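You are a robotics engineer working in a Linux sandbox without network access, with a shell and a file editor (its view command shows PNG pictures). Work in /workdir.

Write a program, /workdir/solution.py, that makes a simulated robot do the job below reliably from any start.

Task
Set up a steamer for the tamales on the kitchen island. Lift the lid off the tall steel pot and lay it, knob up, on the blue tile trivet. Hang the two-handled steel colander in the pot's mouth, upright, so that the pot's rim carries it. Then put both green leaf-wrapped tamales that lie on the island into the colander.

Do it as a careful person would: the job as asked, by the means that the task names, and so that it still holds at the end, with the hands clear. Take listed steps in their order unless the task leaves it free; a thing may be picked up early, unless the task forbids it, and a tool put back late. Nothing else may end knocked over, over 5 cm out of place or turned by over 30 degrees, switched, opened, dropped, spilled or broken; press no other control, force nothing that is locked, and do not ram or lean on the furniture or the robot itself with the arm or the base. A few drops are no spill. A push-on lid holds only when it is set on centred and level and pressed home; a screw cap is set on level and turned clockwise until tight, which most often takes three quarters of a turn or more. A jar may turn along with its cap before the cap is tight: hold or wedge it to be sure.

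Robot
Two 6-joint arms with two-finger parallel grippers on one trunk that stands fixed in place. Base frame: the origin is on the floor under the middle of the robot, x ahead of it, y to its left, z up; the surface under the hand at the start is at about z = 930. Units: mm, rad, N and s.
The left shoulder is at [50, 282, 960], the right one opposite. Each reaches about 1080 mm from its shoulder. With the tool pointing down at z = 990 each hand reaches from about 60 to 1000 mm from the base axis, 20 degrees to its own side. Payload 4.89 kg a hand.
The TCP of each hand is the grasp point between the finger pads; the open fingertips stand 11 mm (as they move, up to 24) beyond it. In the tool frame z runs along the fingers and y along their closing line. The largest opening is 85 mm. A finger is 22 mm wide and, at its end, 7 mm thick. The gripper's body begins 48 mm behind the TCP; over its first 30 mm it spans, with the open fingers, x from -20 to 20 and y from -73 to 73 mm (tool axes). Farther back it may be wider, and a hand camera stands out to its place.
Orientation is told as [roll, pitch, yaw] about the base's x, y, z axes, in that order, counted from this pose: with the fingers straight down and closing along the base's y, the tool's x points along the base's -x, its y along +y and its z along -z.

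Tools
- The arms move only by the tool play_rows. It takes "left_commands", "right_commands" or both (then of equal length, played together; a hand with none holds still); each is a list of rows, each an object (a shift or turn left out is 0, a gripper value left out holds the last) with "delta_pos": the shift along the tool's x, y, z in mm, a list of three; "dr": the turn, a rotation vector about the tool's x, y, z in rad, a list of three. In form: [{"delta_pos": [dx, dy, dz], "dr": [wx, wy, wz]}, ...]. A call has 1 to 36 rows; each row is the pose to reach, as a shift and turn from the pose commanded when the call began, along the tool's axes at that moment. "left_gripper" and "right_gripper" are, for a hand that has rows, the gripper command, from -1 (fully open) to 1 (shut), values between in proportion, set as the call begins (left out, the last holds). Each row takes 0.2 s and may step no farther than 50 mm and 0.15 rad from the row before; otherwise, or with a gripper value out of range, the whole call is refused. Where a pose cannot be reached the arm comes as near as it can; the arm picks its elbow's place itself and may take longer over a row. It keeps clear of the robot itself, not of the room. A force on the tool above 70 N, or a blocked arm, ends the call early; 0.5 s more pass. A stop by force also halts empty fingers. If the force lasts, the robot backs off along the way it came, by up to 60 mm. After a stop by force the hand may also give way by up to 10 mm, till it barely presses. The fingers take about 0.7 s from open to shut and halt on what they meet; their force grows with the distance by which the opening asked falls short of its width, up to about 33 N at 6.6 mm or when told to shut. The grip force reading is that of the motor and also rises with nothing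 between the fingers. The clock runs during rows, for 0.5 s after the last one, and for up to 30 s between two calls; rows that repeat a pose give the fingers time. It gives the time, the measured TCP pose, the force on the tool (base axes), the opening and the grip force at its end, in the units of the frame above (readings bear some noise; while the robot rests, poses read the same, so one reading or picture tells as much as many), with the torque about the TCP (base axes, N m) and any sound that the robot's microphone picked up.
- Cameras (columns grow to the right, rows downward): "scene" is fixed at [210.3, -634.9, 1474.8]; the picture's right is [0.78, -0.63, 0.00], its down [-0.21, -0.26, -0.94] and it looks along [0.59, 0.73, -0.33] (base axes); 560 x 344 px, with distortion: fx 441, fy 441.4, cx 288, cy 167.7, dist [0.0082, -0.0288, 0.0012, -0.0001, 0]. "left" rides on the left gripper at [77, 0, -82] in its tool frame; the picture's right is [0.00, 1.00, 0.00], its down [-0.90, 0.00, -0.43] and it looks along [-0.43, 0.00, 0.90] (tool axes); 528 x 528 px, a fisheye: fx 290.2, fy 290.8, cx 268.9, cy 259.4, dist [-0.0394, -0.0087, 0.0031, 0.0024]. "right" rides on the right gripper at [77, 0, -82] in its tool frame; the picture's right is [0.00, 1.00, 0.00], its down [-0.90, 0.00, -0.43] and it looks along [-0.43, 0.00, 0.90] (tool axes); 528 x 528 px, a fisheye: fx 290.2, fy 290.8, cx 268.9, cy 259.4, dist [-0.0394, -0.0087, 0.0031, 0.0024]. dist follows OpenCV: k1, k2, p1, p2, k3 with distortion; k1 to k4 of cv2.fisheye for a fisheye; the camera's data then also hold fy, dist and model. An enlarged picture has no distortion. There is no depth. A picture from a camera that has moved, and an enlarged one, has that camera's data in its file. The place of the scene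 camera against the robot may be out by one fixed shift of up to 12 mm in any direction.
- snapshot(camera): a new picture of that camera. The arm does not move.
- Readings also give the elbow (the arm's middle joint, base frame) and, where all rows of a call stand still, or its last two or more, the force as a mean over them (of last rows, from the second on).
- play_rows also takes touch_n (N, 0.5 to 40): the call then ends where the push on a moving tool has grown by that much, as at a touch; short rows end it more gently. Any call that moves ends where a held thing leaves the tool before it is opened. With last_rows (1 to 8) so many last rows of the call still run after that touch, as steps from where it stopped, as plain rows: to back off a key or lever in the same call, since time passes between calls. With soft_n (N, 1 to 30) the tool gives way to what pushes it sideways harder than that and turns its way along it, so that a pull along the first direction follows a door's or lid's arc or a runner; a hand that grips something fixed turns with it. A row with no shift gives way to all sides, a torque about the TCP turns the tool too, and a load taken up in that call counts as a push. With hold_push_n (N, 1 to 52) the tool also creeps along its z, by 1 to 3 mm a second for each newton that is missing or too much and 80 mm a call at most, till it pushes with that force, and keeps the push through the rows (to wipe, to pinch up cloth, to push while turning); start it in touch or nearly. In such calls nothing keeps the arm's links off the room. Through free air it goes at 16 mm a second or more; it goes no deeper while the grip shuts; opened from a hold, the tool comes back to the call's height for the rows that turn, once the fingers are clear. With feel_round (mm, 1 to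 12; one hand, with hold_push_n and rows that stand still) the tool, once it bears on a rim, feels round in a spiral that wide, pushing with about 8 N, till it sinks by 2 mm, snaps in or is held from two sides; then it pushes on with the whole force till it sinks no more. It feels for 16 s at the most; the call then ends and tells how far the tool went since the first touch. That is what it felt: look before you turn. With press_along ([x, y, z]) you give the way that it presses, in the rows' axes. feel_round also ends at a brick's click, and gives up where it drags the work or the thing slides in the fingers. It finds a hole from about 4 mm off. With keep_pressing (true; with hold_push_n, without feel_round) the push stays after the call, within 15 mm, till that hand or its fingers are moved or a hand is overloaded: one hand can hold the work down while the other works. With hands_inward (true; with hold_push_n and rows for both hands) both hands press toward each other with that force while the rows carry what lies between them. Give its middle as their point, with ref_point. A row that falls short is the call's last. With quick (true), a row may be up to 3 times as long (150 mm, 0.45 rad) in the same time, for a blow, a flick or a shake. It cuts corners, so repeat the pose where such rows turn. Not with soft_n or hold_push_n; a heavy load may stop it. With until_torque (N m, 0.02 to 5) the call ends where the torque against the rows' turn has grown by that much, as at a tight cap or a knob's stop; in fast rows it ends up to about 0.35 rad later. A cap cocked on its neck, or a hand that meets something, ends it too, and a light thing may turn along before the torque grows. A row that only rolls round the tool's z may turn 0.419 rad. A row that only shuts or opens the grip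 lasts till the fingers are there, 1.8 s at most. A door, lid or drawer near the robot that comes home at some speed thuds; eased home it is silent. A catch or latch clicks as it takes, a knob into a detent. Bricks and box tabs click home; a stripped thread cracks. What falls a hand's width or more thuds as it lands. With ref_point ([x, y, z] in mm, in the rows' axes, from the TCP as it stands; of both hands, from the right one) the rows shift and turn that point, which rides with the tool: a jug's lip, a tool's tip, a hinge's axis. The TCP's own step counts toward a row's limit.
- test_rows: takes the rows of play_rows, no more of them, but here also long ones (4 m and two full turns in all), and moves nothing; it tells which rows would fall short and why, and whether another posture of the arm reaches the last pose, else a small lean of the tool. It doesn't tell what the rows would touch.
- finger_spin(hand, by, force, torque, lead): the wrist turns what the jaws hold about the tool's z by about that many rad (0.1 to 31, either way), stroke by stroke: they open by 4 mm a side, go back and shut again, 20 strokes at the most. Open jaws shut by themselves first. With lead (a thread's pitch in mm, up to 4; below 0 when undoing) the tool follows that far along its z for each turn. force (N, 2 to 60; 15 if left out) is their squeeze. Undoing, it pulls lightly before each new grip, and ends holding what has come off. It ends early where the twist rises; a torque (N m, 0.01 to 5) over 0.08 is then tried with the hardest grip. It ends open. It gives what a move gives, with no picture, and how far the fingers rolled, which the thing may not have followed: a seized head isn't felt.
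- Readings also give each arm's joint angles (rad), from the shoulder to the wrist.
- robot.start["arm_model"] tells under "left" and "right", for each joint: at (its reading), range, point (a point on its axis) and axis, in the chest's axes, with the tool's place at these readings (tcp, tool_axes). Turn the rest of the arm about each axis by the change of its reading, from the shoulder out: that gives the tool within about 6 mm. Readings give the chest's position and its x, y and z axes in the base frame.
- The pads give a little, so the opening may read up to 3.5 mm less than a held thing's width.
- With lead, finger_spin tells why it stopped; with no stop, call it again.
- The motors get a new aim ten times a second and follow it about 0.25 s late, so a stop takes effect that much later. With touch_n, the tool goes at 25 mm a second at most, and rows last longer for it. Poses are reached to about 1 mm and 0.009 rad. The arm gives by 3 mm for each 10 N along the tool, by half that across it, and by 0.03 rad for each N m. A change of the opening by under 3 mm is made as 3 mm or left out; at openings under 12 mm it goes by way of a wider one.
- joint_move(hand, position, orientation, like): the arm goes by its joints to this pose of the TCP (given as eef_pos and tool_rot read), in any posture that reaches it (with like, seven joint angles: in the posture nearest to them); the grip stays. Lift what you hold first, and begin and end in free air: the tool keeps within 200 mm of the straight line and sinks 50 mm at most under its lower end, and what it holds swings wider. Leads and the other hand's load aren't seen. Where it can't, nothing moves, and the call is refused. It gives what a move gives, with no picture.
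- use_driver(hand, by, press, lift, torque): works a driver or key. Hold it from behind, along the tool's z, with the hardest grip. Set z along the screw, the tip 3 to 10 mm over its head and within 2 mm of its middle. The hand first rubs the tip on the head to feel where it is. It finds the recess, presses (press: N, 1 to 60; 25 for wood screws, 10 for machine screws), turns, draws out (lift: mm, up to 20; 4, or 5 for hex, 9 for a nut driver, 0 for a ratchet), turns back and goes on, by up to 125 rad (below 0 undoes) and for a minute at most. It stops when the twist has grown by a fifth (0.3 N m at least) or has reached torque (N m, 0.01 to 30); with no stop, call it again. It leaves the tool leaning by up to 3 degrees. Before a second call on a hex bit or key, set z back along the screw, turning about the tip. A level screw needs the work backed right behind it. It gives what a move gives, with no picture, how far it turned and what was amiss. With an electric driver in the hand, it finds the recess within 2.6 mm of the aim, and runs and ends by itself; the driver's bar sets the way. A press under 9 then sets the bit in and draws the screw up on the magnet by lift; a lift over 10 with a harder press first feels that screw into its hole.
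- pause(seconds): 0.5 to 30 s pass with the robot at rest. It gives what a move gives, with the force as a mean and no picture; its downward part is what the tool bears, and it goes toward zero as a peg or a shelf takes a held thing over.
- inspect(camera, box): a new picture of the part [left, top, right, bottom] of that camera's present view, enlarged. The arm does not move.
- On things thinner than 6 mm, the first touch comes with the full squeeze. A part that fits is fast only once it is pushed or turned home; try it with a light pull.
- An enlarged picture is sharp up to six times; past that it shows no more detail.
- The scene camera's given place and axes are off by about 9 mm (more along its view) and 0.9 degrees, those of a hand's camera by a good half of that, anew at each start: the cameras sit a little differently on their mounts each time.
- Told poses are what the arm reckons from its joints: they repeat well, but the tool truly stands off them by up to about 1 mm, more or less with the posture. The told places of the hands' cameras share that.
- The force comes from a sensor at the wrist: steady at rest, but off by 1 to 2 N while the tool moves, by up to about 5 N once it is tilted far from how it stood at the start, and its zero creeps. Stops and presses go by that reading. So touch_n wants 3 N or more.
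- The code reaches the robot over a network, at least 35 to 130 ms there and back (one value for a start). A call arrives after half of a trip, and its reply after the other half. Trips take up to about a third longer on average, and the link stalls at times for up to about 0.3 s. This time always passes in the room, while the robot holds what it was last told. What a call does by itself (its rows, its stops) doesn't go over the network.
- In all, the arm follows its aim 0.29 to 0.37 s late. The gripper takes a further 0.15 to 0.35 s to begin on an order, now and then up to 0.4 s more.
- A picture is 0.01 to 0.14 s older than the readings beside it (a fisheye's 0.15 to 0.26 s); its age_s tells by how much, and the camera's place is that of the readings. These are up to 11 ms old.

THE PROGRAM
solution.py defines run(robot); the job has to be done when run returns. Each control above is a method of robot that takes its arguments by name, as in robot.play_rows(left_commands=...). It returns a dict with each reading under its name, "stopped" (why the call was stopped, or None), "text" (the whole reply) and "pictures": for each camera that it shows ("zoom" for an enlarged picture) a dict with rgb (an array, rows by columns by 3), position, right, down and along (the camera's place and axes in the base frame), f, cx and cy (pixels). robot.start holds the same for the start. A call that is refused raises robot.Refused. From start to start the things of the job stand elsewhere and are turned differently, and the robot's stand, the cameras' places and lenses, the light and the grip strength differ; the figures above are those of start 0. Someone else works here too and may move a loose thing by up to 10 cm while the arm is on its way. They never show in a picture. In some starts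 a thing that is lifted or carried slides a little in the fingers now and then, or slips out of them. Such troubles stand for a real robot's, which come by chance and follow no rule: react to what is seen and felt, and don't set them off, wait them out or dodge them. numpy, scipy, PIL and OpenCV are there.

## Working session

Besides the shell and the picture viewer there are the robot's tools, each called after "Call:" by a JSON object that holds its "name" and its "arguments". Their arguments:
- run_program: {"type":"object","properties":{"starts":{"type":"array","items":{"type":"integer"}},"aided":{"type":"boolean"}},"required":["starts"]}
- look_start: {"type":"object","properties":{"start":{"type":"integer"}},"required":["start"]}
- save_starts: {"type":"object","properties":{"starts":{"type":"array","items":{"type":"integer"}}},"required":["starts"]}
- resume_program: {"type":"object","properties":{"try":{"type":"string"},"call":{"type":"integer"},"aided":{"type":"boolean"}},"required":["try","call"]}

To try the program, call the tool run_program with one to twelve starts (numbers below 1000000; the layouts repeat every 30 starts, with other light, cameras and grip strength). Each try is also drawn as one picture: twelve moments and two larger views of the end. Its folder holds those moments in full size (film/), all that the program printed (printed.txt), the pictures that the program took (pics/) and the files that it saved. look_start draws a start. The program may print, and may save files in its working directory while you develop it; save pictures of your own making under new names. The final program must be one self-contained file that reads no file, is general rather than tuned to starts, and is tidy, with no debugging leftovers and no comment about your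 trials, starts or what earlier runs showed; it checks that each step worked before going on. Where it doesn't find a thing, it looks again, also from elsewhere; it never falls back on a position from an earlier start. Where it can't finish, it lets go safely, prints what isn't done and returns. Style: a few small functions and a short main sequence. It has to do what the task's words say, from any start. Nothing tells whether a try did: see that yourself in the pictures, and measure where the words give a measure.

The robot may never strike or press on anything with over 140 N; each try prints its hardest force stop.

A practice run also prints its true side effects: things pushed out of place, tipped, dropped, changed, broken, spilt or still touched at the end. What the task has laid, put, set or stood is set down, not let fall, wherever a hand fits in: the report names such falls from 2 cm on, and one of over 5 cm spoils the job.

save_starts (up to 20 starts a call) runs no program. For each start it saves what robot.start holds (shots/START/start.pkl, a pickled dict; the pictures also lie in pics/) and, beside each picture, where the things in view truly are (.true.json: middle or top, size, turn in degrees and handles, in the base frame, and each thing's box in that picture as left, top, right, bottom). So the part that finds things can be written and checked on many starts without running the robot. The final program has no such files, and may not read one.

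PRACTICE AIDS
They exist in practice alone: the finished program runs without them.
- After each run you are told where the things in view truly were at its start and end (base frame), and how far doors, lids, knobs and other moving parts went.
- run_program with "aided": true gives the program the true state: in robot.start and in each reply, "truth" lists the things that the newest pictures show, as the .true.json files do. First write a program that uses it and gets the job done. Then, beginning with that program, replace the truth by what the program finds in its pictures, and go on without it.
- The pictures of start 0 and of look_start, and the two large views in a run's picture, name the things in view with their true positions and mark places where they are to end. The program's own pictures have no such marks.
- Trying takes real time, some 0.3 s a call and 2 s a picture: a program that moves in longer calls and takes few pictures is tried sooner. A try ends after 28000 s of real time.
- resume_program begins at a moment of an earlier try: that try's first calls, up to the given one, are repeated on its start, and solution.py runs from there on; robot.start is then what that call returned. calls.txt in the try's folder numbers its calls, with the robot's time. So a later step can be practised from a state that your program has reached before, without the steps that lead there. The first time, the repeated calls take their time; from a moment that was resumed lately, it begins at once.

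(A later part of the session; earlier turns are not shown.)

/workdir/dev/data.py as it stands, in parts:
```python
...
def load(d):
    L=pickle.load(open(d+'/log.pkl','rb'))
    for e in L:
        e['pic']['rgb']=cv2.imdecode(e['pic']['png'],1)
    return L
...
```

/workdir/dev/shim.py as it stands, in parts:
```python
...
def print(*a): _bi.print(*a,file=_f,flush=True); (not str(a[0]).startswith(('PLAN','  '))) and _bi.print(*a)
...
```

View /tmp/a.png

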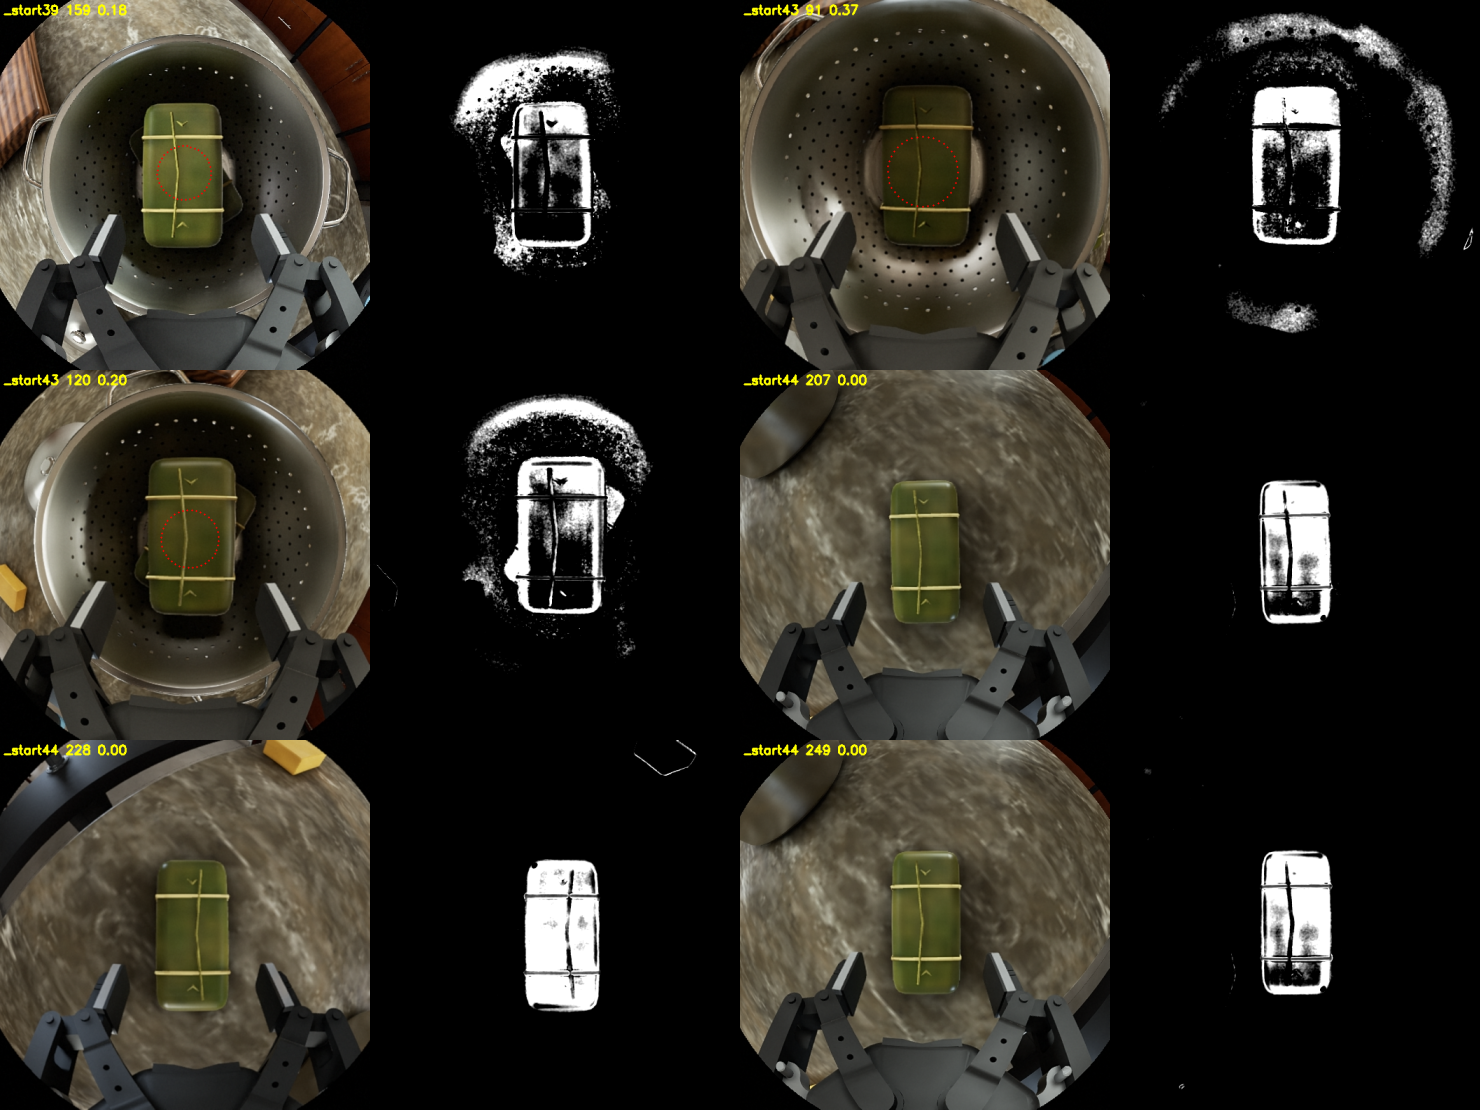

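```bash
cd /workdir && cat > dev/strength.py <<'E'
import pickle,sys,glob,os,numpy as np
for d in sorted(sum((glob.glob('runs/'+p) for p in sys.argv[1:]),[])):
    if not os.path.exists(d+'/calls.pkl'): continue
    C=pickle.load(open(d+'/calls.pkl','rb'))
    full=[];seqs=[]
    for h in ('left','right'):
        asked=85;out=None
        for c in C:
            g=c['kw'].get(h+'_gripper'); a=None if g is None else (1-g)*42.5
            if a is not None: asked=a
            if not c['fresh']: continue
            w,f=c['now'][h+'_width'],c['now'][h+'_finger_force']
            if asked<1 and 30<w<42 and c['name']=='pause': full.append(f'{h[0]}{f:.0f}@{w:.0f}')
            if a is not None and 55<a<68 and abs(a-62)>.01 and out is None: out=[h[0]]
            if out is not None:
                if (a is not None and a>70) or len(out)>4: 
                    seqs.append(' '.join(out)); out=None; continue
                out.append((f'<{a:.1f}>' if a is not None else '')+f'{w:.1f}/{f:.1f}'+('!' if c['stopped'] and 'left the' in c['stopped'] else ''))
    print(d[5:],full[:1],' | '.join(seqs[:4]))
E
python3 dev/strength.py '008*' '009*' '011*' '013*' '019*'
```

```text
008_start0 [] l <64.0>66.0/8.3 66.0/8.8 66.0/7.5 66.0/8.5 | l <64.0>66.0/7.7 66.0/8.2 66.0/7.4 66.0/8.2 | r <64.0>66.0/8.3 66.0/8.1 66.0/7.8 66.0/7.5
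008_start1 [] l <64.0>66.0/7.5 66.0/7.9 66.0/7.9 66.0/7.8 | l <64.0>66.0/7.6 66.0/8.2 65.5/8.3 65.5/6.9 | r <64.0>65.5/8.4 65.5/8.6 65.5/8.0 65.5/7.5 | r <64.0>69.2/19.2 69.2/19.7 68.8/18.5 68.5/19.7
008_start2 [] l <64.0>65.9/7.3 65.9/7.3 65.9/6.7 65.9/6.5 | r <64.0>68.8/16.1 68.8/15.4 67.6/11.6 67.6/12.6
008_start3 [] l <64.0>65.9/8.5 65.9/8.5 65.9/8.5 65.9/8.0 | r <64.0>66.6/8.4 65.9/8.0 65.9/8.8 65.9/7.9
008_start4 [] l <64.0>66.4/5.8 66.4/5.6 66.4/5.0 66.4/4.9 | l <64.0>66.4/5.8 66.4/5.7 66.0/5.6 66.0/5.1 | r <64.0>66.4/5.2 66.4/5.8 66.4/4.7 66.4/4.8
008_start5 [] l <64.0>65.9/6.2 65.9/6.7 65.9/6.0 65.9/5.7 | l <64.0>65.9/6.4 65.9/6.5 65.9/5.3 65.9/5.7 | r <64.0>65.9/6.9 65.9/6.2 65.9/6.1 64.0/0.1! | r <64.0>65.9/6.0 65.9/6.6 65.9/6.2 64.0/0.0!
008_start6 [] r <64.0>66.4/6.3 66.4/6.9 65.9/6.1 65.9/5.5 | r <64.0>66.4/6.0 66.4/6.1 65.9/5.6 65.9/5.7
008_start7 [] l <64.0>66.0/7.7 66.0/7.9 66.0/6.5 66.0/7.0 | r <64.0>67.7/11.4 67.3/12.1 67.3/10.7 67.3/9.9 | r <64.0>68.3/15.0 68.0/13.7 65.7/7.6 66.0/8.3 | r <64.0>67.7/14.1 67.7/13.8 67.7/13.5 67.7/13.2
008_start8 [] r <64.0>66.4/5.7 66.4/6.0 65.9/4.9 65.9/5.1 | r <64.0>68.5/13.7 68.5/13.7 67.2/10.3 66.4/6.2 | r <64.0>65.9/5.0 65.9/4.8 65.9/4.3 65.9/4.6
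008_start9 [] l <64.0>66.5/6.4 66.5/5.4 66.0/4.9 66.5/5.3 | l <64.0>66.5/5.3 66.5/5.6 66.5/5.1 66.5/4.8 | r <64.0>66.5/6.1 66.5/6.1 66.5/5.6 66.5/4.7
009_start10 [] l <67.0>68.3/1.5 68.3/1.6 <63.8>66.3/5.4 66.3/5.2 | l <67.0>68.3/2.4 68.3/2.2 <63.8>66.7/5.4 66.7/5.2 | r <67.0>70.3/7.9 70.3/7.7 68.6/4.5 68.6/4.4
009_start11 [] r <67.0>68.0/3.2 68.0/3.2 <63.8>65.5/9.9 65.5/10.0 | r <67.0>68.4/3.2 68.4/3.1 <63.8>65.9/9.7 65.9/9.4
009_start12 [] l <67.0>76.9/0.4! 67.3/2.9 67.3/2.8 <63.8>66.0/5.9 | l <67.0>68.6/4.3 68.6/5.3 68.3/4.1 64.4/13.1!
009_start13 [] l <67.0>68.2/1.9 68.2/1.8 <63.8>66.1/6.6 66.1/6.9 | l <67.0>67.9/2.0 67.9/3.0 <63.8>66.1/7.3 66.1/7.4
009_start14 [] l <67.0>69.1/7.1 69.1/7.4 68.4/4.7 66.8/0.0! | l <67.0>67.7/2.3 67.7/2.8 <63.8>65.5/7.5 65.5/7.4
009_start15 [] l <67.0>68.4/3.2 68.4/3.4 <63.8>66.3/8.9 66.3/9.0 | r <67.0>68.1/2.3 68.1/2.5 <63.8>65.5/7.4 65.5/7.8
009_start16 [] l <67.0>68.4/2.5 68.4/2.4 <63.8>66.3/6.3 66.3/6.5 | r <67.0>68.1/2.7 68.1/2.7 <63.8>66.3/6.0 66.3/6.5
009_start17 [] l <67.0>68.1/2.8 68.1/2.3 <63.8>65.5/9.7 65.5/9.6 | l <67.0>68.1/2.9 68.1/2.6 <63.8>65.5/9.5 65.5/9.2
009_start18 [] l <67.0>68.0/3.3 68.0/2.9 <63.8>66.0/7.8 66.5/7.8 | l <67.0>68.0/3.3 68.0/3.6 <63.8>66.0/8.5 66.0/8.6 | r <67.0>69.2/4.7 69.2/4.8 <63.8>66.8/11.8 66.8/12.1
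009_start7 [] l <67.0>68.0/3.0 68.0/2.8 <63.8>66.0/8.5 66.0/8.8 | r <67.0>68.6/6.4 68.6/6.4 68.0/3.9! 67.7/3.2 | r <67.0>69.3/5.8 69.3/5.3 67.7/2.6! 68.0/3.0 | r <67.0>70.0/9.8 70.0/10.8 69.6/9.8 67.3/4.0!
011_start14 [] l <66.6>69.1/7.2 69.1/6.1 <63.5>66.8/13.8 66.8/13.7 | l <66.6>67.1/0.1! 67.1/0.1 <63.5>64.1/2.9 64.1/2.8 | r <66.6>66.8/5.0 66.8/5.2 <63.5>66.1/6.9 66.1/7.4
011_start42 [] l <66.6>67.2/0.1! 67.2/0.4 <63.5>64.6/5.2 64.6/5.5 | l <66.6>69.1/6.4 69.1/6.7 <63.5>67.2/14.8 67.2/15.1
011_start45 [] 
011_start7 [] l <66.6>69.3/10.6! 68.0/2.6 68.0/3.4 <63.5>65.7/8.6 | l <66.6>67.3/3.8 67.3/3.8 <63.5>66.0/8.1 66.0/8.0 | r <66.6>68.6/5.6 68.6/6.1 <63.5>66.7/11.3 66.3/11.2
013_start0 ['l33@37'] l <66.6>67.2/4.8 67.2/5.1 <63.5>66.0/8.6 66.0/8.8 | l <60.4>63.2/9.4 63.2/9.8 63.2/9.3 62.8/11.5 | l <66.6>67.6/4.9 67.6/4.9 <63.5>65.6/10.1 65.6/9.9 | r <66.6>67.2/4.1 67.2/4.5 <63.5>65.6/10.2 65.6/9.9
013_start12 ['l20@37'] l <66.6>67.7/2.0! 67.7/2.2 <63.5>65.7/6.7 65.7/7.2 | l <66.6>76.9/0.1! 67.3/3.2 67.3/3.2 <63.5>65.7/6.0 | l <60.4>63.7/9.1 63.7/10.3 63.4/9.4 63.4/9.7
013_start2 ['l29@37'] l <66.6>66.9/0.1! 67.3/0.0 <63.5>64.4/4.1 64.4/4.0 | r <66.6>69.5/11.3 69.5/11.4 68.8/6.7 <63.5>67.3/14.4
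013_start45 ['r31@36'] l <66.6>67.1/0.5 67.1/0.8 <63.5>64.5/3.9 64.5/3.8 | l <66.6>67.1/0.1! 67.5/0.3 <63.5>62.0/5.9! 62.0/5.8 | r <66.6>67.1/4.5 67.1/3.8 <63.5>65.6/8.8 65.6/9.1 | r <60.4>63.6/13.0 63.6/12.5 63.6/13.0 63.6/12.2
013_start5 ['l38@36'] l <66.6>66.7/4.3 66.7/4.5 <63.5>65.1/9.1 65.1/9.1 | r <66.6>65.9/21.2! 67.1/0.0 67.1/0.0 <63.5>62.8/3.1 | r <60.4>61.6/6.0 61.6/5.6 62.0/5.3 62.0/4.7
013_start7 ['l30@36'] l <66.6>68.3/15.8! 67.7/2.2 67.7/1.8 <63.5>65.7/8.0 | l <60.4>63.7/11.8 63.7/12.1 63.7/11.3 63.7/11.9 | l <66.6>67.3/4.3 67.3/4.3 <63.5>66.0/7.2 66.0/7.7 | r <66.6>68.0/3.9! 68.0/4.0 <63.5>66.0/7.4 66.0/8.2
019_start31 ['l39@36'] l <63.5>66.1/10.0 66.1/9.1 65.5/10.3 65.5/9.9 | l <63.5>66.1/9.5 66.1/10.0 66.1/9.0 66.1/8.9 | r <63.5>67.2/13.8 67.2/13.5 67.2/13.4 67.2/12.9 | r <63.5>69.2/22.8 69.2/22.4 68.9/21.4 68.3/19.5
019_start33 ['l43@36'] l <63.5>63.7/0.1! 63.7/0.2 <60.4>60.5/5.0 60.5/5.0 | l <63.5>64.0/0.6 64.0/0.9 <60.4>59.9/7.5 59.9/6.9 | l <63.5>63.7/0.1 63.7/0.8 <60.4>59.9/5.7 59.9/5.5 | r <63.5>64.0/0.0! 64.0/0.0 <60.4>60.8/5.6 60.8/5.4
019_start34 ['l41@36'] l <63.5>65.3/11.0 65.3/10.7 65.3/9.5 64.6/10.3 | l <63.5>65.3/10.5 65.3/10.5 65.3/9.4 62.1/0.2! | l <63.5>65.3/10.7 65.3/10.7 65.3/9.7 65.3/10.0 | r <63.5>65.9/9.8 65.9/10.1 65.6/9.9 65.6/9.8
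019_start36 ['l20@36'] r <63.5>65.9/6.6 65.9/5.7 65.9/5.5 65.9/5.7 | r <63.5>66.9/8.3 66.6/8.0 66.6/7.4 66.6/7.0
019_start38 ['r38@37'] r <63.5>66.0/10.0 66.0/10.3 65.5/9.2 65.5/8.6
019_start39 ['l24@36'] l <63.5>67.7/13.1 67.7/13.5 67.7/12.4 65.9/10.0 | l <63.5>66.2/8.6 66.2/8.5 65.9/7.8 62.3/0.0! | l <63.5>65.9/10.1 65.9/10.7 65.9/8.2 65.5/9.9 | r <63.5>65.9/9.4 65.9/9.6 65.9/9.2 63.4/0.1!
019_start40 ['l43@36'] l <63.5>65.7/10.7 65.7/10.7 65.7/10.7 65.7/10.4 | l <63.5>65.7/9.6 65.7/8.7 65.7/9.2 65.7/8.7 | r <63.5>68.0/27.2 68.0/26.5 68.0/26.2 68.0/26.3
019_start41 ['r34@37'] r <63.5>65.6/8.1 65.6/8.8 65.2/8.0 65.2/7.9 | r <63.5>65.6/8.5 65.6/8.0 65.6/8.5 65.2/8.5
019_start43 ['l42@36'] l <63.5>65.6/9.2 65.6/9.5 65.6/7.9 65.6/8.4 | l <63.5>66.0/9.4 66.0/9.9 65.6/8.0 65.6/8.1
019_start44 ['l40@36'] l <63.5>67.2/17.2 67.2/18.1 66.8/16.7 66.8/16.1 | l <63.5>64.0/2.2 64.0/1.1 <60.4>60.4/0.0! 60.8/0.7 | l <63.5>64.0/0.1 64.0/0.0 <60.4>60.8/0.4 60.8/0.6 | l <63.5>64.0/0.0 64.0/0.1 <60.4>60.8/0.7 60.8/0.3
019_start46 ['l26@37'] l <63.5>65.9/6.9 65.9/7.2 65.9/6.6 65.9/6.9 | r <63.5>66.4/7.1 66.4/7.4 65.9/6.2 65.9/6.3
019_start47 ['l41@37'] l <63.5>65.6/8.7 65.6/9.0 65.6/7.8 65.6/7.5 | l <63.5>65.6/8.5 65.6/8.3 65.6/8.2 65.6/8.4
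```

```bash
cd /workdir && for d in 014_start5 015_start5 016_start5 017_start5 018_start2 020_start33 021_start33; do echo == $d; cat runs/$d/printed.txt | head -8 | cut -c1-900; done
```

```text
== 014_start5
85 66.6 1 1.5s 67.1/0.0 2.5s 67.1/0.0 3.6s 67.1/0.0
85 66.6 2 1.5s 67.1/0.1 2.6s 67.1/0.1 3.6s 67.1/0.1
85 66.6 3 1.9s 67.1/0.1 3.0s 67.1/0.0 4.0s 67.1/0.0
85 66.6 4 1.9s 67.1/0.0 2.9s 67.1/0.1 3.9s 67.1/0.1
85 66.6 5 2.1s 67.1/0.0 3.1s 67.1/0.1 4.2s 67.1/0.0
85 66.6 6 2.3s 67.1/0.1 3.4s 67.1/0.0 4.4s 67.1/0.0
72.8 69.7 1 1.6s 69.8/0.1 2.6s 69.8/0.0 3.7s 69.8/0.1
72.8 69.7 2 1.1s 69.8/0.1 2.2s 69.8/0.1 3.2s 69.8/0.1
== 015_start5
<72.8> 1.3s 73.3/0 73.3/0 | <69.7> 1.5s 70.6/0 69.8/0 | <66.6> 1.1s 67.1/4 67.1/4 | <63.5> 1.1s 65.5/8 65.5/8
<72.8> 1.3s 73.3/0 73.3/0 | <69.7> 1.5s 70.6/0 70.6/0 | <66.6> 1.8s 67.1/0 STOP 67.1/0 | <63.5> 1.6s 62.8/3 63.2/4
<72.8> 1.3s 72.9/0 72.9/0 | <69.7> 1.6s 69.8/0 69.8/0 | <66.6> 1.5s 66.7/0 66.7/0 | <63.5> 1.6s 73.7/0 64.0/2
<72.8> 1.3s 73.3/0 73.3/0 | <69.7> 1.6s 70.6/0 70.6/0 | <66.6> 1.5s 67.1/0 67.1/0 | <63.5> 1.6s 64.0/2 64.0/2
<72.8> 1.3s 73.3/0 73.3/0 | <66.6> 1.3s 67.1/0 67.1/0 | <63.5> 1.5s 64.0/2 64.0/2
<72.8> 1.3s 73.3/0 73.3/0 | <66.6> 1.3s 67.1/0 67.1/0 | <63.5> 1.5s 64.0/1 64.0/2
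<72.8> 1.3s 73.3/0 73.3/0 | <66.6> 1.3s 67.1/0 67.1/0 | <63.5> 1.6s 64.0/2 64.0/2
<66.6> 1.3s 67.1/0 67.1/0 | <63.5> 1.6s 64.0/2 64.0/1
== 016_start5
<63.5> 2.1s 65.9/7 65.9/7 || <63.5> 1.9s 65.5/7 65.5/7 || <63.5> 2.1s 65.5/8 65.5/8 || <63.5> 1.9s 65.5/8 65.5/8 || <63.5> 1.9s 65.5/8 65.5/8 || <63.5> 1.9s 65.5/8 65.5/8 || <63.5> 2.3s 65.5/8 65.5/8 || <63.5> 1.9s 65.5/9 65.5/7 || <63.5> 1.9s 65.5/8 65.5/8 || <63.5> 2.1s 65.5/8 65.5/8 || <63.5> 2.1s 65.5/8 65.5/7 || <63.5> 1.9s 65.5/7 65.5/7 || <62.5> 1.9s 64.7/10 64.7/10 || <62.5> 2.1s 64.7/10 64.7/10 || <62.5> 1.9s 64.7/9 64.7/10 || <62.5> 1.9s 64.7/9 64.7/10 || <62.5> 2.1s 64.7/9 64.7/10 || <62.5> 2.1s 64.7/10 64.7/10 || <62.5> 2.1s 64.7/10 64.7/10 || <62.5> 2.1s 64.7/9 64.7/10 || <61> 2.2s 64.0/11 64.0/11 || <61> 2.1s 63.6/11 63.6/10 || <61> 2.7s 63.6/11 63.6/10 || <61> 1.9s 63.6/10 63.6/10 || <61> 2.1s 63.6/9 63.6/9 || <61> 1.9s 63.6/10 63.6/10 || 
== 017_start5
<64.5> 2.8s 65.9/6 65.9/6 || <64.5> 2.1s 66.3/6 66.3/5 || <64.5> 2.1s 65.9/6 65.9/6 || <64.5> 1.9s 66.3/6 66.3/5 || <64.5> 1.9s 65.9/6 65.9/7 || <64.5> 2.4s 66.3/5 66.3/5 || <65> 1.9s 66.7/5 66.7/4 || <65> 1.9s 66.7/5 66.7/5 || <65> 2.1s 66.7/5 66.7/5 || <65> 2.1s 66.7/4 66.7/5 || <65> 1.9s 66.7/5 66.7/5 || <65> 1.9s 66.7/5 66.7/5 || <65.5> 2.1s 66.7/5 66.7/5 || <65.5> 1.9s 66.7/5 66.7/5 || <65.5> 1.9s 66.7/4 66.7/5 || <65.5> 2.1s 66.7/5 66.7/5 || <65.5> 2.1s 66.7/5 66.7/5 || <65.5> 1.9s 66.7/4 66.7/5 || <66> 1.9s 67.1/4 67.1/4 || <66> 2.1s 67.1/3 67.1/4 || <66> 1.9s 67.1/4 67.1/3 || <66> 2.0s 67.1/4 67.1/4 || <66> 1.9s 67.1/4 67.1/4 || <66> 1.9s 67.1/4 67.1/4 || <66.5> 2.0s 67.1/0 STOP 67.1/0 || <66.5> 1.9s 67.1/0 67.1/0 || <66.5> 2.1s 67.1/0 67.1/0 || <66.5> 1.8s 67.1/0 67.1/0 || <66.5> 2.1s 67.1/0 67.1/0 || <66.5> 1.9s 67.1/0 67.1/0 || <67> 1.9s 67.1/0 67.1/0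 || <67> 2.1s 67.1/0 67.1/
== 018_start2
<64> 2.6s 68.8/16 68.8/16 || <64> 2.1s 68.4/15 68.4/15 || <63> 2.8s 67.6/15 67.6/16 || <63> 2.1s 67.3/15 67.3/16 || <62> 2.5s 66.9/15 66.9/15 || <62> 2.7s 65.9/16 65.9/14 || <61> 2.7s 65.2/15 65.2/14 || <61> 2.7s 64.8/13 64.8/13 || <60> 2.1s 63.6/14 63.6/14 || <60> 1.9s 63.6/13 63.6/12 || <64> 1.9s 65.9/5 65.9/4 || 
== 020_start33
<65.5> 2.2s 66.4/6 66.4/6 || <65.5> 2.2s 65.9/7 65.9/7 || <65> 2.2s 66.4/5 66.4/5 || <65> 1.9s 64.8/0 STOP 64.8/0 || <64.5> 2.1s 64.8/0 64.8/0 || <64.5> 2.1s 64.8/0 64.8/0 || <64> 1.9s 64.0/1 64.0/1 || <64> 1.9s 64.5/1 64.5/1 || <63.5> 2.3s 64.5/1 64.5/0 || <63.5> 1.9s 63.7/2 63.7/2 || <63.5> 1.9s 63.7/1 63.7/1 || <62> 2.1s 62.1/4 62.1/4 || <62> 1.9s 62.9/3 62.9/3 || 
== 021_start33
<62> 2.1s 62.1/0 STOP 62.1/1 || <62> 2.0s 62.1/0 62.1/0 || <62> 2.1s 62.1/0 62.1/0 || <62> 2.0s 62.1/0 62.1/0 || <62> 2.0s 62.1/0 62.1/0 || <62> 2.2s 62.1/0 62.1/0 || <62> 2.1s 62.1/0 62.1/0 || <62> 2.0s 62.1/0 62.1/0 || <62> 1.9s 62.1/0 62.1/0 || <62> 2.3s 62.1/0 62.1/0 || <61> 1.9s 61.3/1 61.3/1 || <61> 1.9s 61.3/0 61.3/0 || <61> 2.1s 61.6/1 61.6/1 || <61> 2.1s 61.6/1 61.6/1 || <61> 2.2s 61.6/0 61.6/1 || 
```

```bash
cd /workdir && cat > solution.py <<'E'
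import time, numpy as np, cv2
def run(robot):
    h='left'
    r=robot.test_rows(left_commands=[{"delta_pos":[0,0,0]}]); print(list(r.keys())[:30]); print(r['text'][:300])
    r=robot.play_rows(left_commands=[{"delta_pos":[0.3,0,0]}],left_gripper=1-2*63.5/85)
    print(r['clock'],r['left_width'],r['left_finger_force'],r['stopped']); print(r['text'])
    ims=[]
    for k in range(20):
        s=robot.snapshot(camera=h); p=s['pictures'][h]; ims.append(p['rgb'][230:430,100:440]); print(k,s['text'][:100],s.get('clock'),[t.get('size') for t in s.get('truth',[]) if 'tamal' in t['name']])
    r=robot.pause(seconds=.5); print(r['clock'],r['left_width'],r['left_finger_force'],r['stopped'])
    cv2.imwrite('filmstrip.png',np.vstack([np.hstack(ims[k:k+4]) for k in range(0,20,4)])[...,::-1])
E
```

```text
(no output)
```

Call:
{"name": "resume_program", "arguments": {"try": "019_start33", "call": 74, "aided": true}}

```text
start 33: the program ran to its end; ended at 151 s after 23 calls; force stops 0; side effects: tamal broken; picture: runs/022_start33/film.png
truly, at the start (base frame, mm): stock pot lid middle [889.0, 80.0, 1123.0], turned 86.0 degrees; tile trivet middle [889.0, 361.0, 934.0], turned -23.0 degrees; colander middle [487.0, 78.0, 992.0], turned -70.0 degrees; stock pot middle [889.0, 80.0, 1016.0], turned 86.0 degrees; leaf-wrapped tamal middle [473.0, -198.0, 944.0], turned -166.0 degrees; leaf-wrapped tamal middle [808.0, -157.0, 944.0], turned -87.0 degrees
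truly, at the end (base frame, mm): stock pot lid middle [885.0, 360.0, 965.0], turned 82.0 degrees; tile trivet middle [889.0, 361.0, 934.0], turned -23.0 degrees; colander middle [889.0, 82.0, 1087.0], turned -109.0 degrees; stock pot middle [889.0, 81.0, 1016.0], turned 86.0 degrees; leaf-wrapped tamal middle [474.0, -198.0, 944.0], turned -166.0 degrees; leaf-wrapped tamal middle [808.0, -157.0, 944.0], turned -87.0 degrees
['stopped', 'text', 'every row is in reach', 'truth', 'pictures']
every row is in reach
148.4 64.5 0.1 stopped in row 1 (left hand): the held thing left the tool; the commanded pose is now the measured one
clock: 148.4
left_eef_pos: [469.1, -199.1, 952.3]
left_tool_rot: [0.0, 0.354, -2.904]
left_wrist_force: [-1.4, 1.4, -0.5]
left_moment: [-0.19, -0.2, -0.06]
left_width: 64.5
left_finger_force: 0.1
left_joint angles: [0.909, 0.607, 0.0, 1.342, 2.1, 1.892, -2.019]
left_elbow: [202.8, 223.9, 1309.0]
right_eef_pos: [479.4, -400.1, 1399.9]
right_tool_rot: [-0.002, 0.955, -2.543]
right_wrist_force: [2.2, 0.1, -0.7]
right_moment: [-0.01, 0.18, 0.13]
right_width: 85.3
right_finger_force: 0.1
right_joint angles: [-0.857, -0.499, 0.0, 1.562, 1.218, 0.625, 1.765]
right_elbow: [-67.9, -261.0, 1332.9]
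left joints allow a turn about the tool's z of: [1.047, -5.061]
chest position: [-0.1, -0.0, 960.1]
chest axes: [[1.0, 0.0, 0.0], [0.0, 1.0, 0.0], [0.0, 0.0, 1.0]]
stopped in row 1 (left hand): the held thing left the tool; the commanded pose is now the measured one
0 taken None [[130.0, 70.0, 28.0], [130.0, 70.0, 28.0]]
1 taken None [[130.0, 70.0, 28.0], [130.0, 70.0, 28.0]]
2 taken None [[130.0, 70.0, 28.0], [130.0, 70.0, 28.0]]
3 taken None [[130.0, 70.0, 28.0], [130.0, 70.0, 28.0]]
4 taken None [[130.0, 70.0, 28.0], [130.0, 70.0, 28.0]]
5 taken None [[130.0, 70.0, 28.0], [130.0, 70.0, 28.0]]
6 taken None [[130.0, 70.0, 28.0], [130.0, 70.0, 28.0]]
7 taken None [[130.0, 70.0, 28.0], [130.0, 70.0, 28.0]]
8 taken None [[130.0, 70.0, 28.0], [130.0, 70.0, 28.0]]
9 taken None [[130.0, 70.0, 28.0], [130.0, 70.0, 28.0]]
10 taken None [[130.0, 70.0, 28.0], [130.0, 70.0, 28.0]]
11 taken None [[130.0, 70.0, 28.0], [130.0, 70.0, 28.0]]
12 taken None [[130.0, 70.0, 28.0], [130.0, 70.0, 28.0]]
13 taken None [[130.0, 70.0, 28.0], [130.0, 70.0, 28.0]]
14 taken None [[130.0, 70.0, 28.0], [130.0, 70.0, 28.0]]
15 taken None [[130.0, 70.0, 28.0], [130.0, 70.0, 28.0]]
16 taken None [[130.0, 70.0, 28.0], [130.0, 70.0, 28.0]]
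17 taken None [[130.0, 70.0, 28.0], [130.0, 70.0, 28.0]]
18 taken None [[130.0, 70.0, 28.0], [130.0, 70.0, 28.0]]
19 taken None [[130.0, 70.0, 28.0], [130.0, 70.0, 28.0]]
150.8 64.5 0.1 None
```

```bash
cd /workdir && cat > solution.py <<'E'
import time, numpy as np, cv2
def run(robot):
    h='left'
    print(robot.start['clock'])
    r=robot.play_rows(left_commands=[{"delta_pos":[2.5,0,0]}],left_gripper=1-2*63.5/85)
    print(r['clock'],r['left_width'],r['left_finger_force'],r['stopped'])
    ims=[]
    for k in range(20):
        s=robot.snapshot(camera=h); p=s['pictures'][h]; ims.append(p['rgb'][230:430,100:440])
    r=robot.pause(seconds=.5); print(r['clock'],r['left_width'],r['left_finger_force'],r['stopped'])
    cv2.imwrite('filmstrip.png',np.vstack([np.hstack(ims[k:k+4]) for k in range(0,20,4)])[...,::-1])
E
```

```text
(no output)
```

Call:
{"name": "resume_program", "arguments": {"try": "019_start33", "call": 74, "aided": true}}

```text
start 33: the program ran to its end; ended at 150 s after 22 calls; force stops 0; side effects: tamal broken; picture: runs/023_start33/film.png
truly, at the start (base frame, mm): stock pot lid middle [889.0, 80.0, 1123.0], turned 86.0 degrees; tile trivet middle [889.0, 361.0, 934.0], turned -23.0 degrees; colander middle [487.0, 78.0, 992.0], turned -70.0 degrees; stock pot middle [889.0, 80.0, 1016.0], turned 86.0 degrees; leaf-wrapped tamal middle [473.0, -198.0, 944.0], turned -166.0 degrees; leaf-wrapped tamal middle [808.0, -157.0, 944.0], turned -87.0 degrees
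truly, at the end (base frame, mm): stock pot lid middle [885.0, 360.0, 965.0], turned 82.0 degrees; tile trivet middle [889.0, 361.0, 934.0], turned -23.0 degrees; colander middle [889.0, 82.0, 1087.0], turned -109.0 degrees; stock pot middle [889.0, 81.0, 1016.0], turned 86.0 degrees; leaf-wrapped tamal middle [473.0, -198.0, 944.0], turned -166.0 degrees; leaf-wrapped tamal middle [808.0, -157.0, 944.0], turned -87.0 degrees
146.2
147.8 58.1 0.0 None
150.2 64.0 0.1 None
```

View /workdir/runs/023_start33/filmstrip.png

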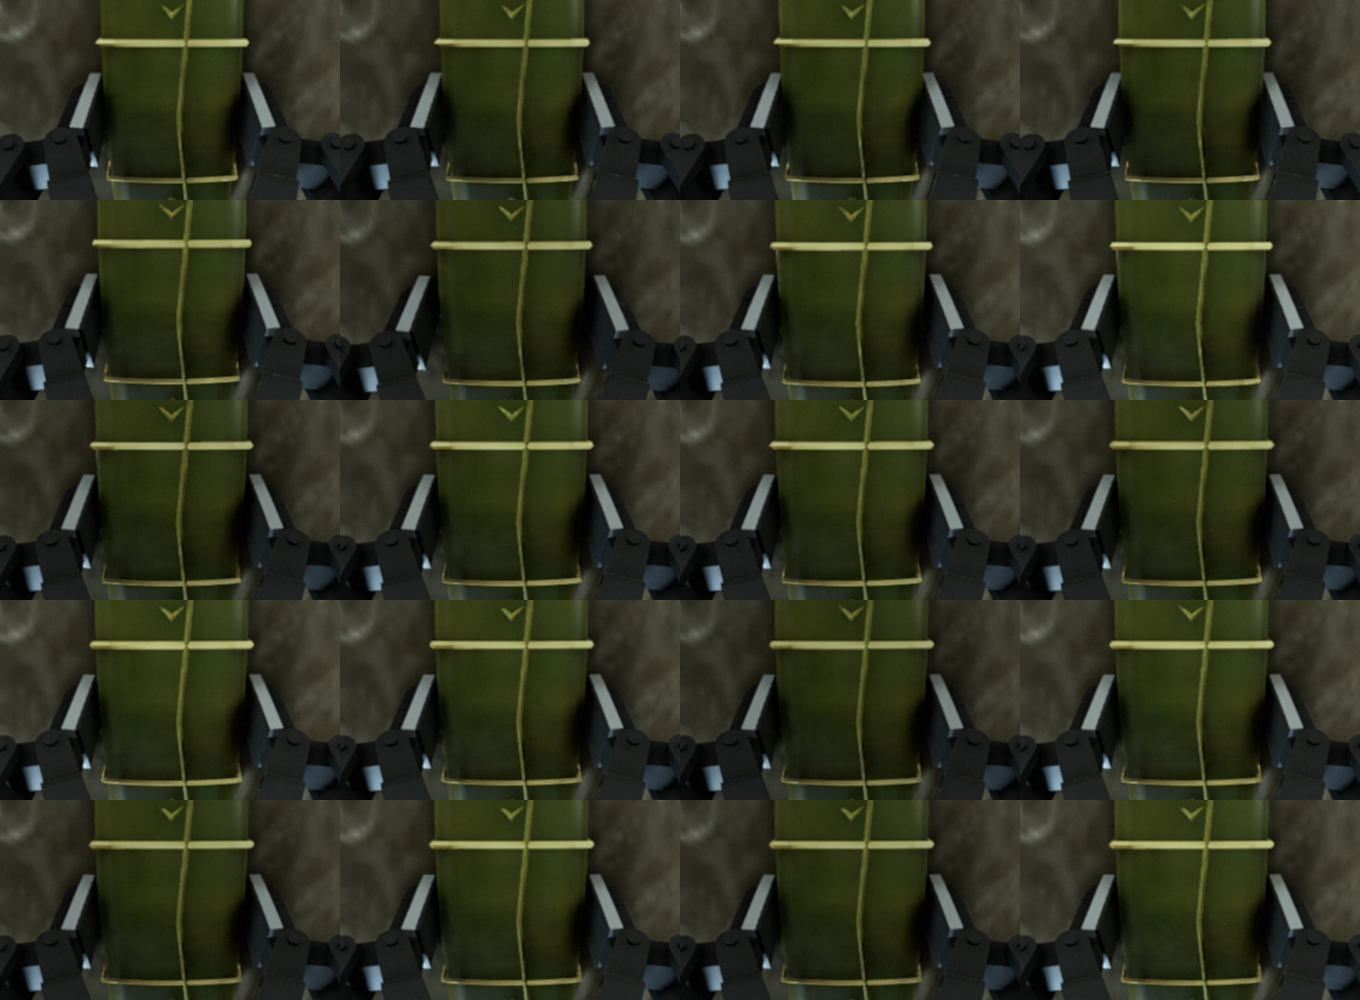

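```bash
cd /workdir && cat > dev/griptest.py <<'E'
def run(robot):
    h=HAND
    def call(op,n):
        rows=[{"delta_pos":[0,0,0]} for k in range(n)]
        kw={} if op is None else {h+'_gripper':1-2*op/85}
        r=robot.play_rows(**{h+'_commands':rows},**kw); r2=robot.pause(seconds=.7)
        return f"<{op}> {r[h+'_width']}/{r[h+'_finger_force']:.1f}"+(' STOP' if r['stopped'] else '')+f" {r2[h+'_width']}/{r2[h+'_finger_force']:.1f}"
    for seq in SEQ:
        print(" ".join(call(op,4) for op in seq),end=" || "); call(85,1)
E
(echo "HAND='left'; SEQ=[(68,),(67.5,),(67,),(67,),(66.5,),(66.5,),(66,),(66,),(66,),(65.5,),(65.5,),(65.5,),(67,63.9),(67,63.9)]"; cat dev/griptest.py) > solution.py
```

```text
(no output)
```

Call:
{"name": "resume_program", "arguments": {"try": "019_start33", "call": 74}}

```text
start 33: the program ran to its end; ended at 236 s after 60 calls; force stops 0; side effects: tamal broken; picture: runs/024_start33/film.png
truly, at the start (base frame, mm): stock pot lid middle [889.0, 80.0, 1123.0], turned 86.0 degrees; tile trivet middle [889.0, 361.0, 934.0], turned -23.0 degrees; colander middle [487.0, 78.0, 992.0], turned -70.0 degrees; stock pot middle [889.0, 80.0, 1016.0], turned 86.0 degrees; leaf-wrapped tamal middle [473.0, -198.0, 944.0], turned -166.0 degrees; leaf-wrapped tamal middle [808.0, -157.0, 944.0], turned -87.0 degrees
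truly, at the end (base frame, mm): stock pot lid middle [885.0, 360.0, 965.0], turned 82.0 degrees; tile trivet middle [889.0, 361.0, 934.0], turned -23.0 degrees; colander middle [889.0, 82.0, 1087.0], turned -109.0 degrees; stock pot middle [889.0, 81.0, 1016.0], turned 86.0 degrees; leaf-wrapped tamal middle [475.0, -198.0, 944.0], turned -166.0 degrees; leaf-wrapped tamal middle [808.0, -157.0, 944.0], turned -87.0 degrees
<68> 67.2/3.4 67.2/3.4 || <67.5> 67.2/3.1 67.2/3.0 || <67> 66.7/4.2 66.7/4.5 || <67> 66.7/5.0 66.7/4.6 || <66.5> 67.2/3.5 67.2/3.3 || <66.5> 66.7/4.8 66.7/5.1 || <66> 66.4/5.1 66.4/5.0 || <66> 66.7/0.1 STOP 66.7/0.0 || <66> 66.4/0.2 66.4/0.0 || <65.5> 65.1/0.0 65.1/0.0 || <65.5> 65.1/0.1 65.1/0.1 || <65.5> 65.1/0.1 65.1/0.1 || <67> 67.2/0.1 67.2/0.0 <63.9> 62.9/3.3 62.9/3.1 || <67> 66.7/0.2 66.7/0.0 <63.9> 64.0/0.7 64.0/1.7 ||
```

```bash
cd /workdir && (echo "HAND='left'; SEQ=[(59.5,),(63.5,),(63.5,)]"; cat dev/griptest.py) > solution.py
```

```text
(no output)
```

Call:
{"name": "resume_program", "arguments": {"try": "019_start33", "call": 74}}

```text
start 33: the program ran to its end; ended at 165 s after 12 calls; force stops 0; side effects: tamal broken; picture: runs/025_start33/film.png
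truly, at the start (base frame, mm): stock pot lid middle [889.0, 80.0, 1123.0], turned 86.0 degrees; tile trivet middle [889.0, 361.0, 934.0], turned -23.0 degrees; colander middle [487.0, 78.0, 992.0], turned -70.0 degrees; stock pot middle [889.0, 80.0, 1016.0], turned 86.0 degrees; leaf-wrapped tamal middle [473.0, -198.0, 944.0], turned -166.0 degrees; leaf-wrapped tamal middle [808.0, -157.0, 944.0], turned -87.0 degrees
truly, at the end (base frame, mm): stock pot lid middle [885.0, 360.0, 965.0], turned 82.0 degrees; tile trivet middle [889.0, 361.0, 934.0], turned -23.0 degrees; colander middle [889.0, 82.0, 1087.0], turned -109.0 degrees; stock pot middle [889.0, 81.0, 1016.0], turned 86.0 degrees; leaf-wrapped tamal middle [474.0, -198.0, 944.0], turned -166.0 degrees; leaf-wrapped tamal middle [808.0, -157.0, 944.0], turned -87.0 degrees
<59.5> 59.9/0.0 STOP 59.9/0.1 || <63.5> 64.0/0.1 64.0/0.1 || <63.5> 64.0/0.0 64.0/0.1 ||
```

```bash
cd /workdir && head -40 runs/019_start33/calls.txt | cut -c1-150; (echo "HAND='left'; SEQ=[(x,) for x in (41,40,39.5,39,38.5,38,37.5,37,36.5,36,35.5,35,34,33,32,31,30,28)]"; sed 's/call(85,1)/call(50,1)/' dev/griptest.py) > solution.py
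```

```text
1 3.6 s play_rows
2 4.7 s pause
3 4.8 s snapshot
4 12.1 s play_rows
5 13.2 s pause
6 13.2 s snapshot
7 17.7 s play_rows
8 18.8 s pause
9 18.8 s snapshot
10 26.2 s play_rows
11 27.2 s pause
12 27.3 s snapshot
13 29.2 s pause
14 29.3 s snapshot
15 30.4 s pause
16 30.5 s snapshot
17 38.5 s play_rows
18 39.5 s pause
19 39.6 s snapshot
20 42.1 s play_rows
21 44.7 s play_rows
22 45.8 s pause
23 45.8 s snapshot
24 49.0 s play_rows
25 50.0 s play_rows
26 51.5 s play_rows
27 56.8 s play_rows
28 57.8 s pause
29 57.9 s snapshot
30 59.0 s pause
31 59.0 s snapshot
32 60.5 s play_rows
33 63.5 s play_rows
34 65.6 s play_rows
35 66.5 s play_rows
36 68.5 s play_rows
37 72.0 s play_rows
38 73.1 s pause
39 73.1 s snapshot
40 74.2 s pause
```

Call:
{"name": "resume_program", "arguments": {"try": "019_start33", "call": 23}}

```text
start 33: the program ran to its end; ended at 152 s after 72 calls; force stops 0; side effects: none; picture: runs/026_start33/film.png
truly, at the start (base frame, mm): stock pot lid middle [889.0, 80.0, 1123.0], turned 86.0 degrees; tile trivet middle [889.0, 361.0, 934.0], turned -23.0 degrees; colander middle [487.0, 78.0, 992.0], turned -70.0 degrees; stock pot middle [889.0, 80.0, 1016.0], turned 86.0 degrees; leaf-wrapped tamal middle [473.0, -198.0, 944.0], turned -166.0 degrees; leaf-wrapped tamal middle [808.0, -157.0, 944.0], turned -87.0 degrees
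truly, at the end (base frame, mm): stock pot lid middle [889.0, 79.0, 1123.0], turned 86.0 degrees; tile trivet middle [889.0, 361.0, 934.0], turned -23.0 degrees; colander middle [487.0, 78.0, 992.0], turned -70.0 degrees; stock pot middle [889.0, 80.0, 1016.0], turned 86.0 degrees; leaf-wrapped tamal middle [473.0, -198.0, 944.0], turned -166.0 degrees; leaf-wrapped tamal middle [808.0, -157.0, 944.0], turned -87.0 degrees
<41> 41.3/0.0 41.3/0.1 || <40> 40.5/0.2 40.5/0.1 || <39.5> 39.2/0.1 39.2/0.0 || <39> 39.2/0.1 39.2/0.0 || <38.5> 38.3/0.1 38.3/0.0 || <38> 38.3/0.1 38.3/0.0 || <37.5> 37.3/0.0 37.3/0.1 || <37> 37.5/0.3 37.5/0.2 || <36.5> 36.5/0.0 36.5/0.0 || <36> 36.5/0.2 36.5/0.0 || <35.5> 36.5/3.1 36.5/3.3 || <35> 36.5/20.3 36.5/20.5 || <34> 36.5/20.8 36.5/20.4 || <33> 36.5/21.0 36.5/21.2 || <32> 36.5/25.2 36.5/25.2 || <31> 36.5/33.1 36.5/33.7 || <30> 36.5/41.6 36.5/41.9 || <28> 36.5/42.3 36.5/42.4 ||
```

```bash
cd /workdir && for s in 40 47 43 34; do grep -n "CLOSE lid\|PLAN lid\|CLOSE tamal\|PLAN tamal" runs/019_start$s/trace.txt | cut -c1-70 | head -7; done; (echo "HAND='left'; SEQ=[(x,) for x in (38,37,36.5,36,35.5,35,34,33,32.5,32,31.5,31,30.5,30,28)]"; sed 's/call(85,1)/call(50,1)/' dev/griptest.py) > solution.py
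```

```text
4:  [16] PLAN lid left 8.4 [804. 385. 994.]
5:  [19] CLOSE lid[920, 72, 1144] t0 e[-1, 0, 0]
6:  [23] CLOSE lid[920, 72, 1144] t0 e[-1, 0, 0]
16:  [66] PLAN tamal left 4.1 [ 926.   70. 1087.]
17:  [70] CLOSE tamal[525, -313, 944] t0 e[0, 0, 0]
18:  [74] CLOSE tamal[526, -313, 944] t0 e[1, 0, 0]
22:  [95] PLAN tamal right -8.9 [ 925.   72. 1113.]
4:  [16] PLAN lid left 8.1 [841. 411. 994.]
5:  [20] CLOSE lid[958, 164, 1144] t0 e[1, 1, 0]
6:  [24] CLOSE lid[956, 164, 1144] t0 e[-1, 1, 0]
16:  [68] PLAN tamal left 1.6 [ 954.  165. 1086.]
17:  [72] CLOSE tamal[555, -168, 944] t0 e[2, 1, 0]
18:  [76] CLOSE tamal[555, -168, 944] t0 e[2, 1, 0]
23:  [97] PLAN tamal left 8.9 [ 956.  168. 1112.]
4:  [16] PLAN lid left 9.0 [833. 441. 994.]
5:  [20] CLOSE lid[850, 158, 1144] t0 e[0, 0, 0]
6:  [24] CLOSE lid[850, 157, 1144] t0 e[0, -1, 0]
16:  [68] PLAN tamal left 11.1 [ 850.  158. 1085.]
17:  [72] CLOSE tamal[551, -156, 944] t0 e[-1, -1, 0]
18:  [76] CLOSE tamal[550, -155, 944] t0 e[-2, 0, 0]
23:  [97] PLAN tamal left 11.4 [ 848.  157. 1115.]
4:  [16] PLAN lid left 8.9 [931. 347. 994.]
5:  [20] CLOSE lid[915, 86, 1144] t0 e[-1, 0, 0]
6:  [24] CLOSE lid[915, 85, 1144] t0 e[-1, -1, 0]
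16:  [68] PLAN tamal left 5.8 [ 918.   89. 1083.]
17:  [71] CLOSE tamal[493, -281, 944] t0 e[0, 1, 0]
18:  [75] CLOSE tamal[493, -282, 944] t0 e[0, 0, 0]
23:  [95] PLAN tamal right -10.0 [ 911.   82. 1114.]
```

Call:
{"name": "resume_program", "arguments": {"try": "019_start40", "call": 23}}

```text
start 40: the program ran to its end; ended at 130 s after 60 calls; force stops 0; side effects: none; picture: runs/027_start40/film.png
truly, at the start (base frame, mm): stock pot lid middle [921.0, 72.0, 1123.0], turned -94.0 degrees; tile trivet middle [810.0, 383.0, 934.0], turned -78.0 degrees; colander middle [518.0, -39.0, 992.0], turned 86.0 degrees; stock pot middle [921.0, 72.0, 1016.0], turned -94.0 degrees; leaf-wrapped tamal middle [525.0, -313.0, 944.0], turned 161.0 degrees; leaf-wrapped tamal middle [1022.0, -283.0, 944.0], turned 0.0 degrees; block of cheese middle [530.0, 243.0, 950.0]
truly, at the end (base frame, mm): stock pot lid middle [921.0, 71.0, 1123.0], turned -95.0 degrees; tile trivet middle [810.0, 383.0, 934.0], turned -78.0 degrees; colander middle [518.0, -39.0, 992.0], turned 86.0 degrees; stock pot middle [921.0, 72.0, 1016.0], turned -94.0 degrees; leaf-wrapped tamal middle [525.0, -313.0, 944.0], turned 161.0 degrees; leaf-wrapped tamal middle [1022.0, -283.0, 944.0], turned 0.0 degrees
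<38> 38.3/0.2 38.3/0.7 || <37> 37.6/0.4 37.6/0.6 || <36.5> 37.0/0.4 37.0/0.7 || <36> 37.0/0.3 37.0/0.0 || <35.5> 37.0/2.7 37.0/3.6 || <35> 37.0/21.2 37.0/21.5 || <34> 37.0/16.6 37.0/16.3 || <33> 36.3/17.1 36.3/16.9 || <32.5> 36.3/19.8 36.3/20.5 || <32> 36.3/25.6 36.3/24.7 || <31.5> 36.3/25.5 36.3/25.5 || <31> 36.3/26.2 36.3/25.7 || <30.5> 36.3/33.9 36.3/33.8 || <30> 36.3/37.5 36.3/37.1 || <28> 36.3/42.7 36.3/43.5 ||
```

```bash
cd /workdir && (echo "HAND='left'; SEQ=[(x,) for x in (68,67.5,65,65,64.5,64.5,64,64,63.5,63.5,63.5,63,63,62,62,61,61,60,63.5)]"; cat dev/griptest.py) > solution.py
```

```text
(no output)
```

Call:
{"name": "resume_program", "arguments": {"try": "019_start40", "call": 74}}

```text
start 40: the program ran to its end; ended at 241 s after 76 calls; force stops 0; side effects: none; picture: runs/028_start40/film.png
truly, at the start (base frame, mm): stock pot lid middle [921.0, 72.0, 1123.0], turned -94.0 degrees; tile trivet middle [810.0, 383.0, 934.0], turned -78.0 degrees; colander middle [518.0, -39.0, 992.0], turned 86.0 degrees; stock pot middle [921.0, 72.0, 1016.0], turned -94.0 degrees; leaf-wrapped tamal middle [525.0, -313.0, 944.0], turned 161.0 degrees; leaf-wrapped tamal middle [1022.0, -283.0, 944.0], turned 0.0 degrees; block of cheese middle [530.0, 243.0, 950.0]
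truly, at the end (base frame, mm): stock pot lid middle [807.0, 380.0, 965.0], turned -119.0 degrees; tile trivet middle [810.0, 383.0, 934.0], turned -78.0 degrees; colander middle [659.0, -7.0, 992.0], turned 100.0 degrees; stock pot middle [921.0, 72.0, 1016.0], turned -94.0 degrees; leaf-wrapped tamal middle [525.0, -313.0, 944.0], turned 161.0 degrees; leaf-wrapped tamal middle [1022.0, -283.0, 944.0], turned 0.0 degrees
<68> 68.0/0.0 68.0/0.1 || <67.5> 68.0/0.0 68.0/0.1 || <65> 64.7/0.1 64.7/0.0 || <65> 64.7/0.1 64.7/0.0 || <64.5> 64.7/0.0 64.7/0.1 || <64.5> 64.7/0.0 64.7/0.1 || <64> 64.0/0.0 64.0/0.1 || <64> 64.0/0.1 64.0/0.1 || <63.5> 64.0/0.1 64.0/0.0 || <63.5> 64.0/0.0 64.0/0.0 || <63.5> 64.0/0.2 64.0/0.2 || <63> 62.7/0.1 62.7/0.2 || <63> 62.7/0.1 62.7/0.0 || <62> 62.0/0.0 62.0/0.1 || <62> 62.0/0.1 62.0/0.2 || <61> 60.7/0.0 60.7/0.0 || <61> 60.7/0.1 60.7/0.1 || <60> 60.1/0.0 60.1/0.0 || <63.5> 64.0/0.1 64.0/0.1 ||
```

```bash
cd /workdir && (echo "HAND='left'; SEQ=[(68,64.9),(68,64.9),(68,64),(68,63.5),(68,63.5),(67,63.5),(67,63.5),(70,63.5),(73,63.5)]"; cat dev/griptest.py) > solution.py
```

```text
(no output)
```

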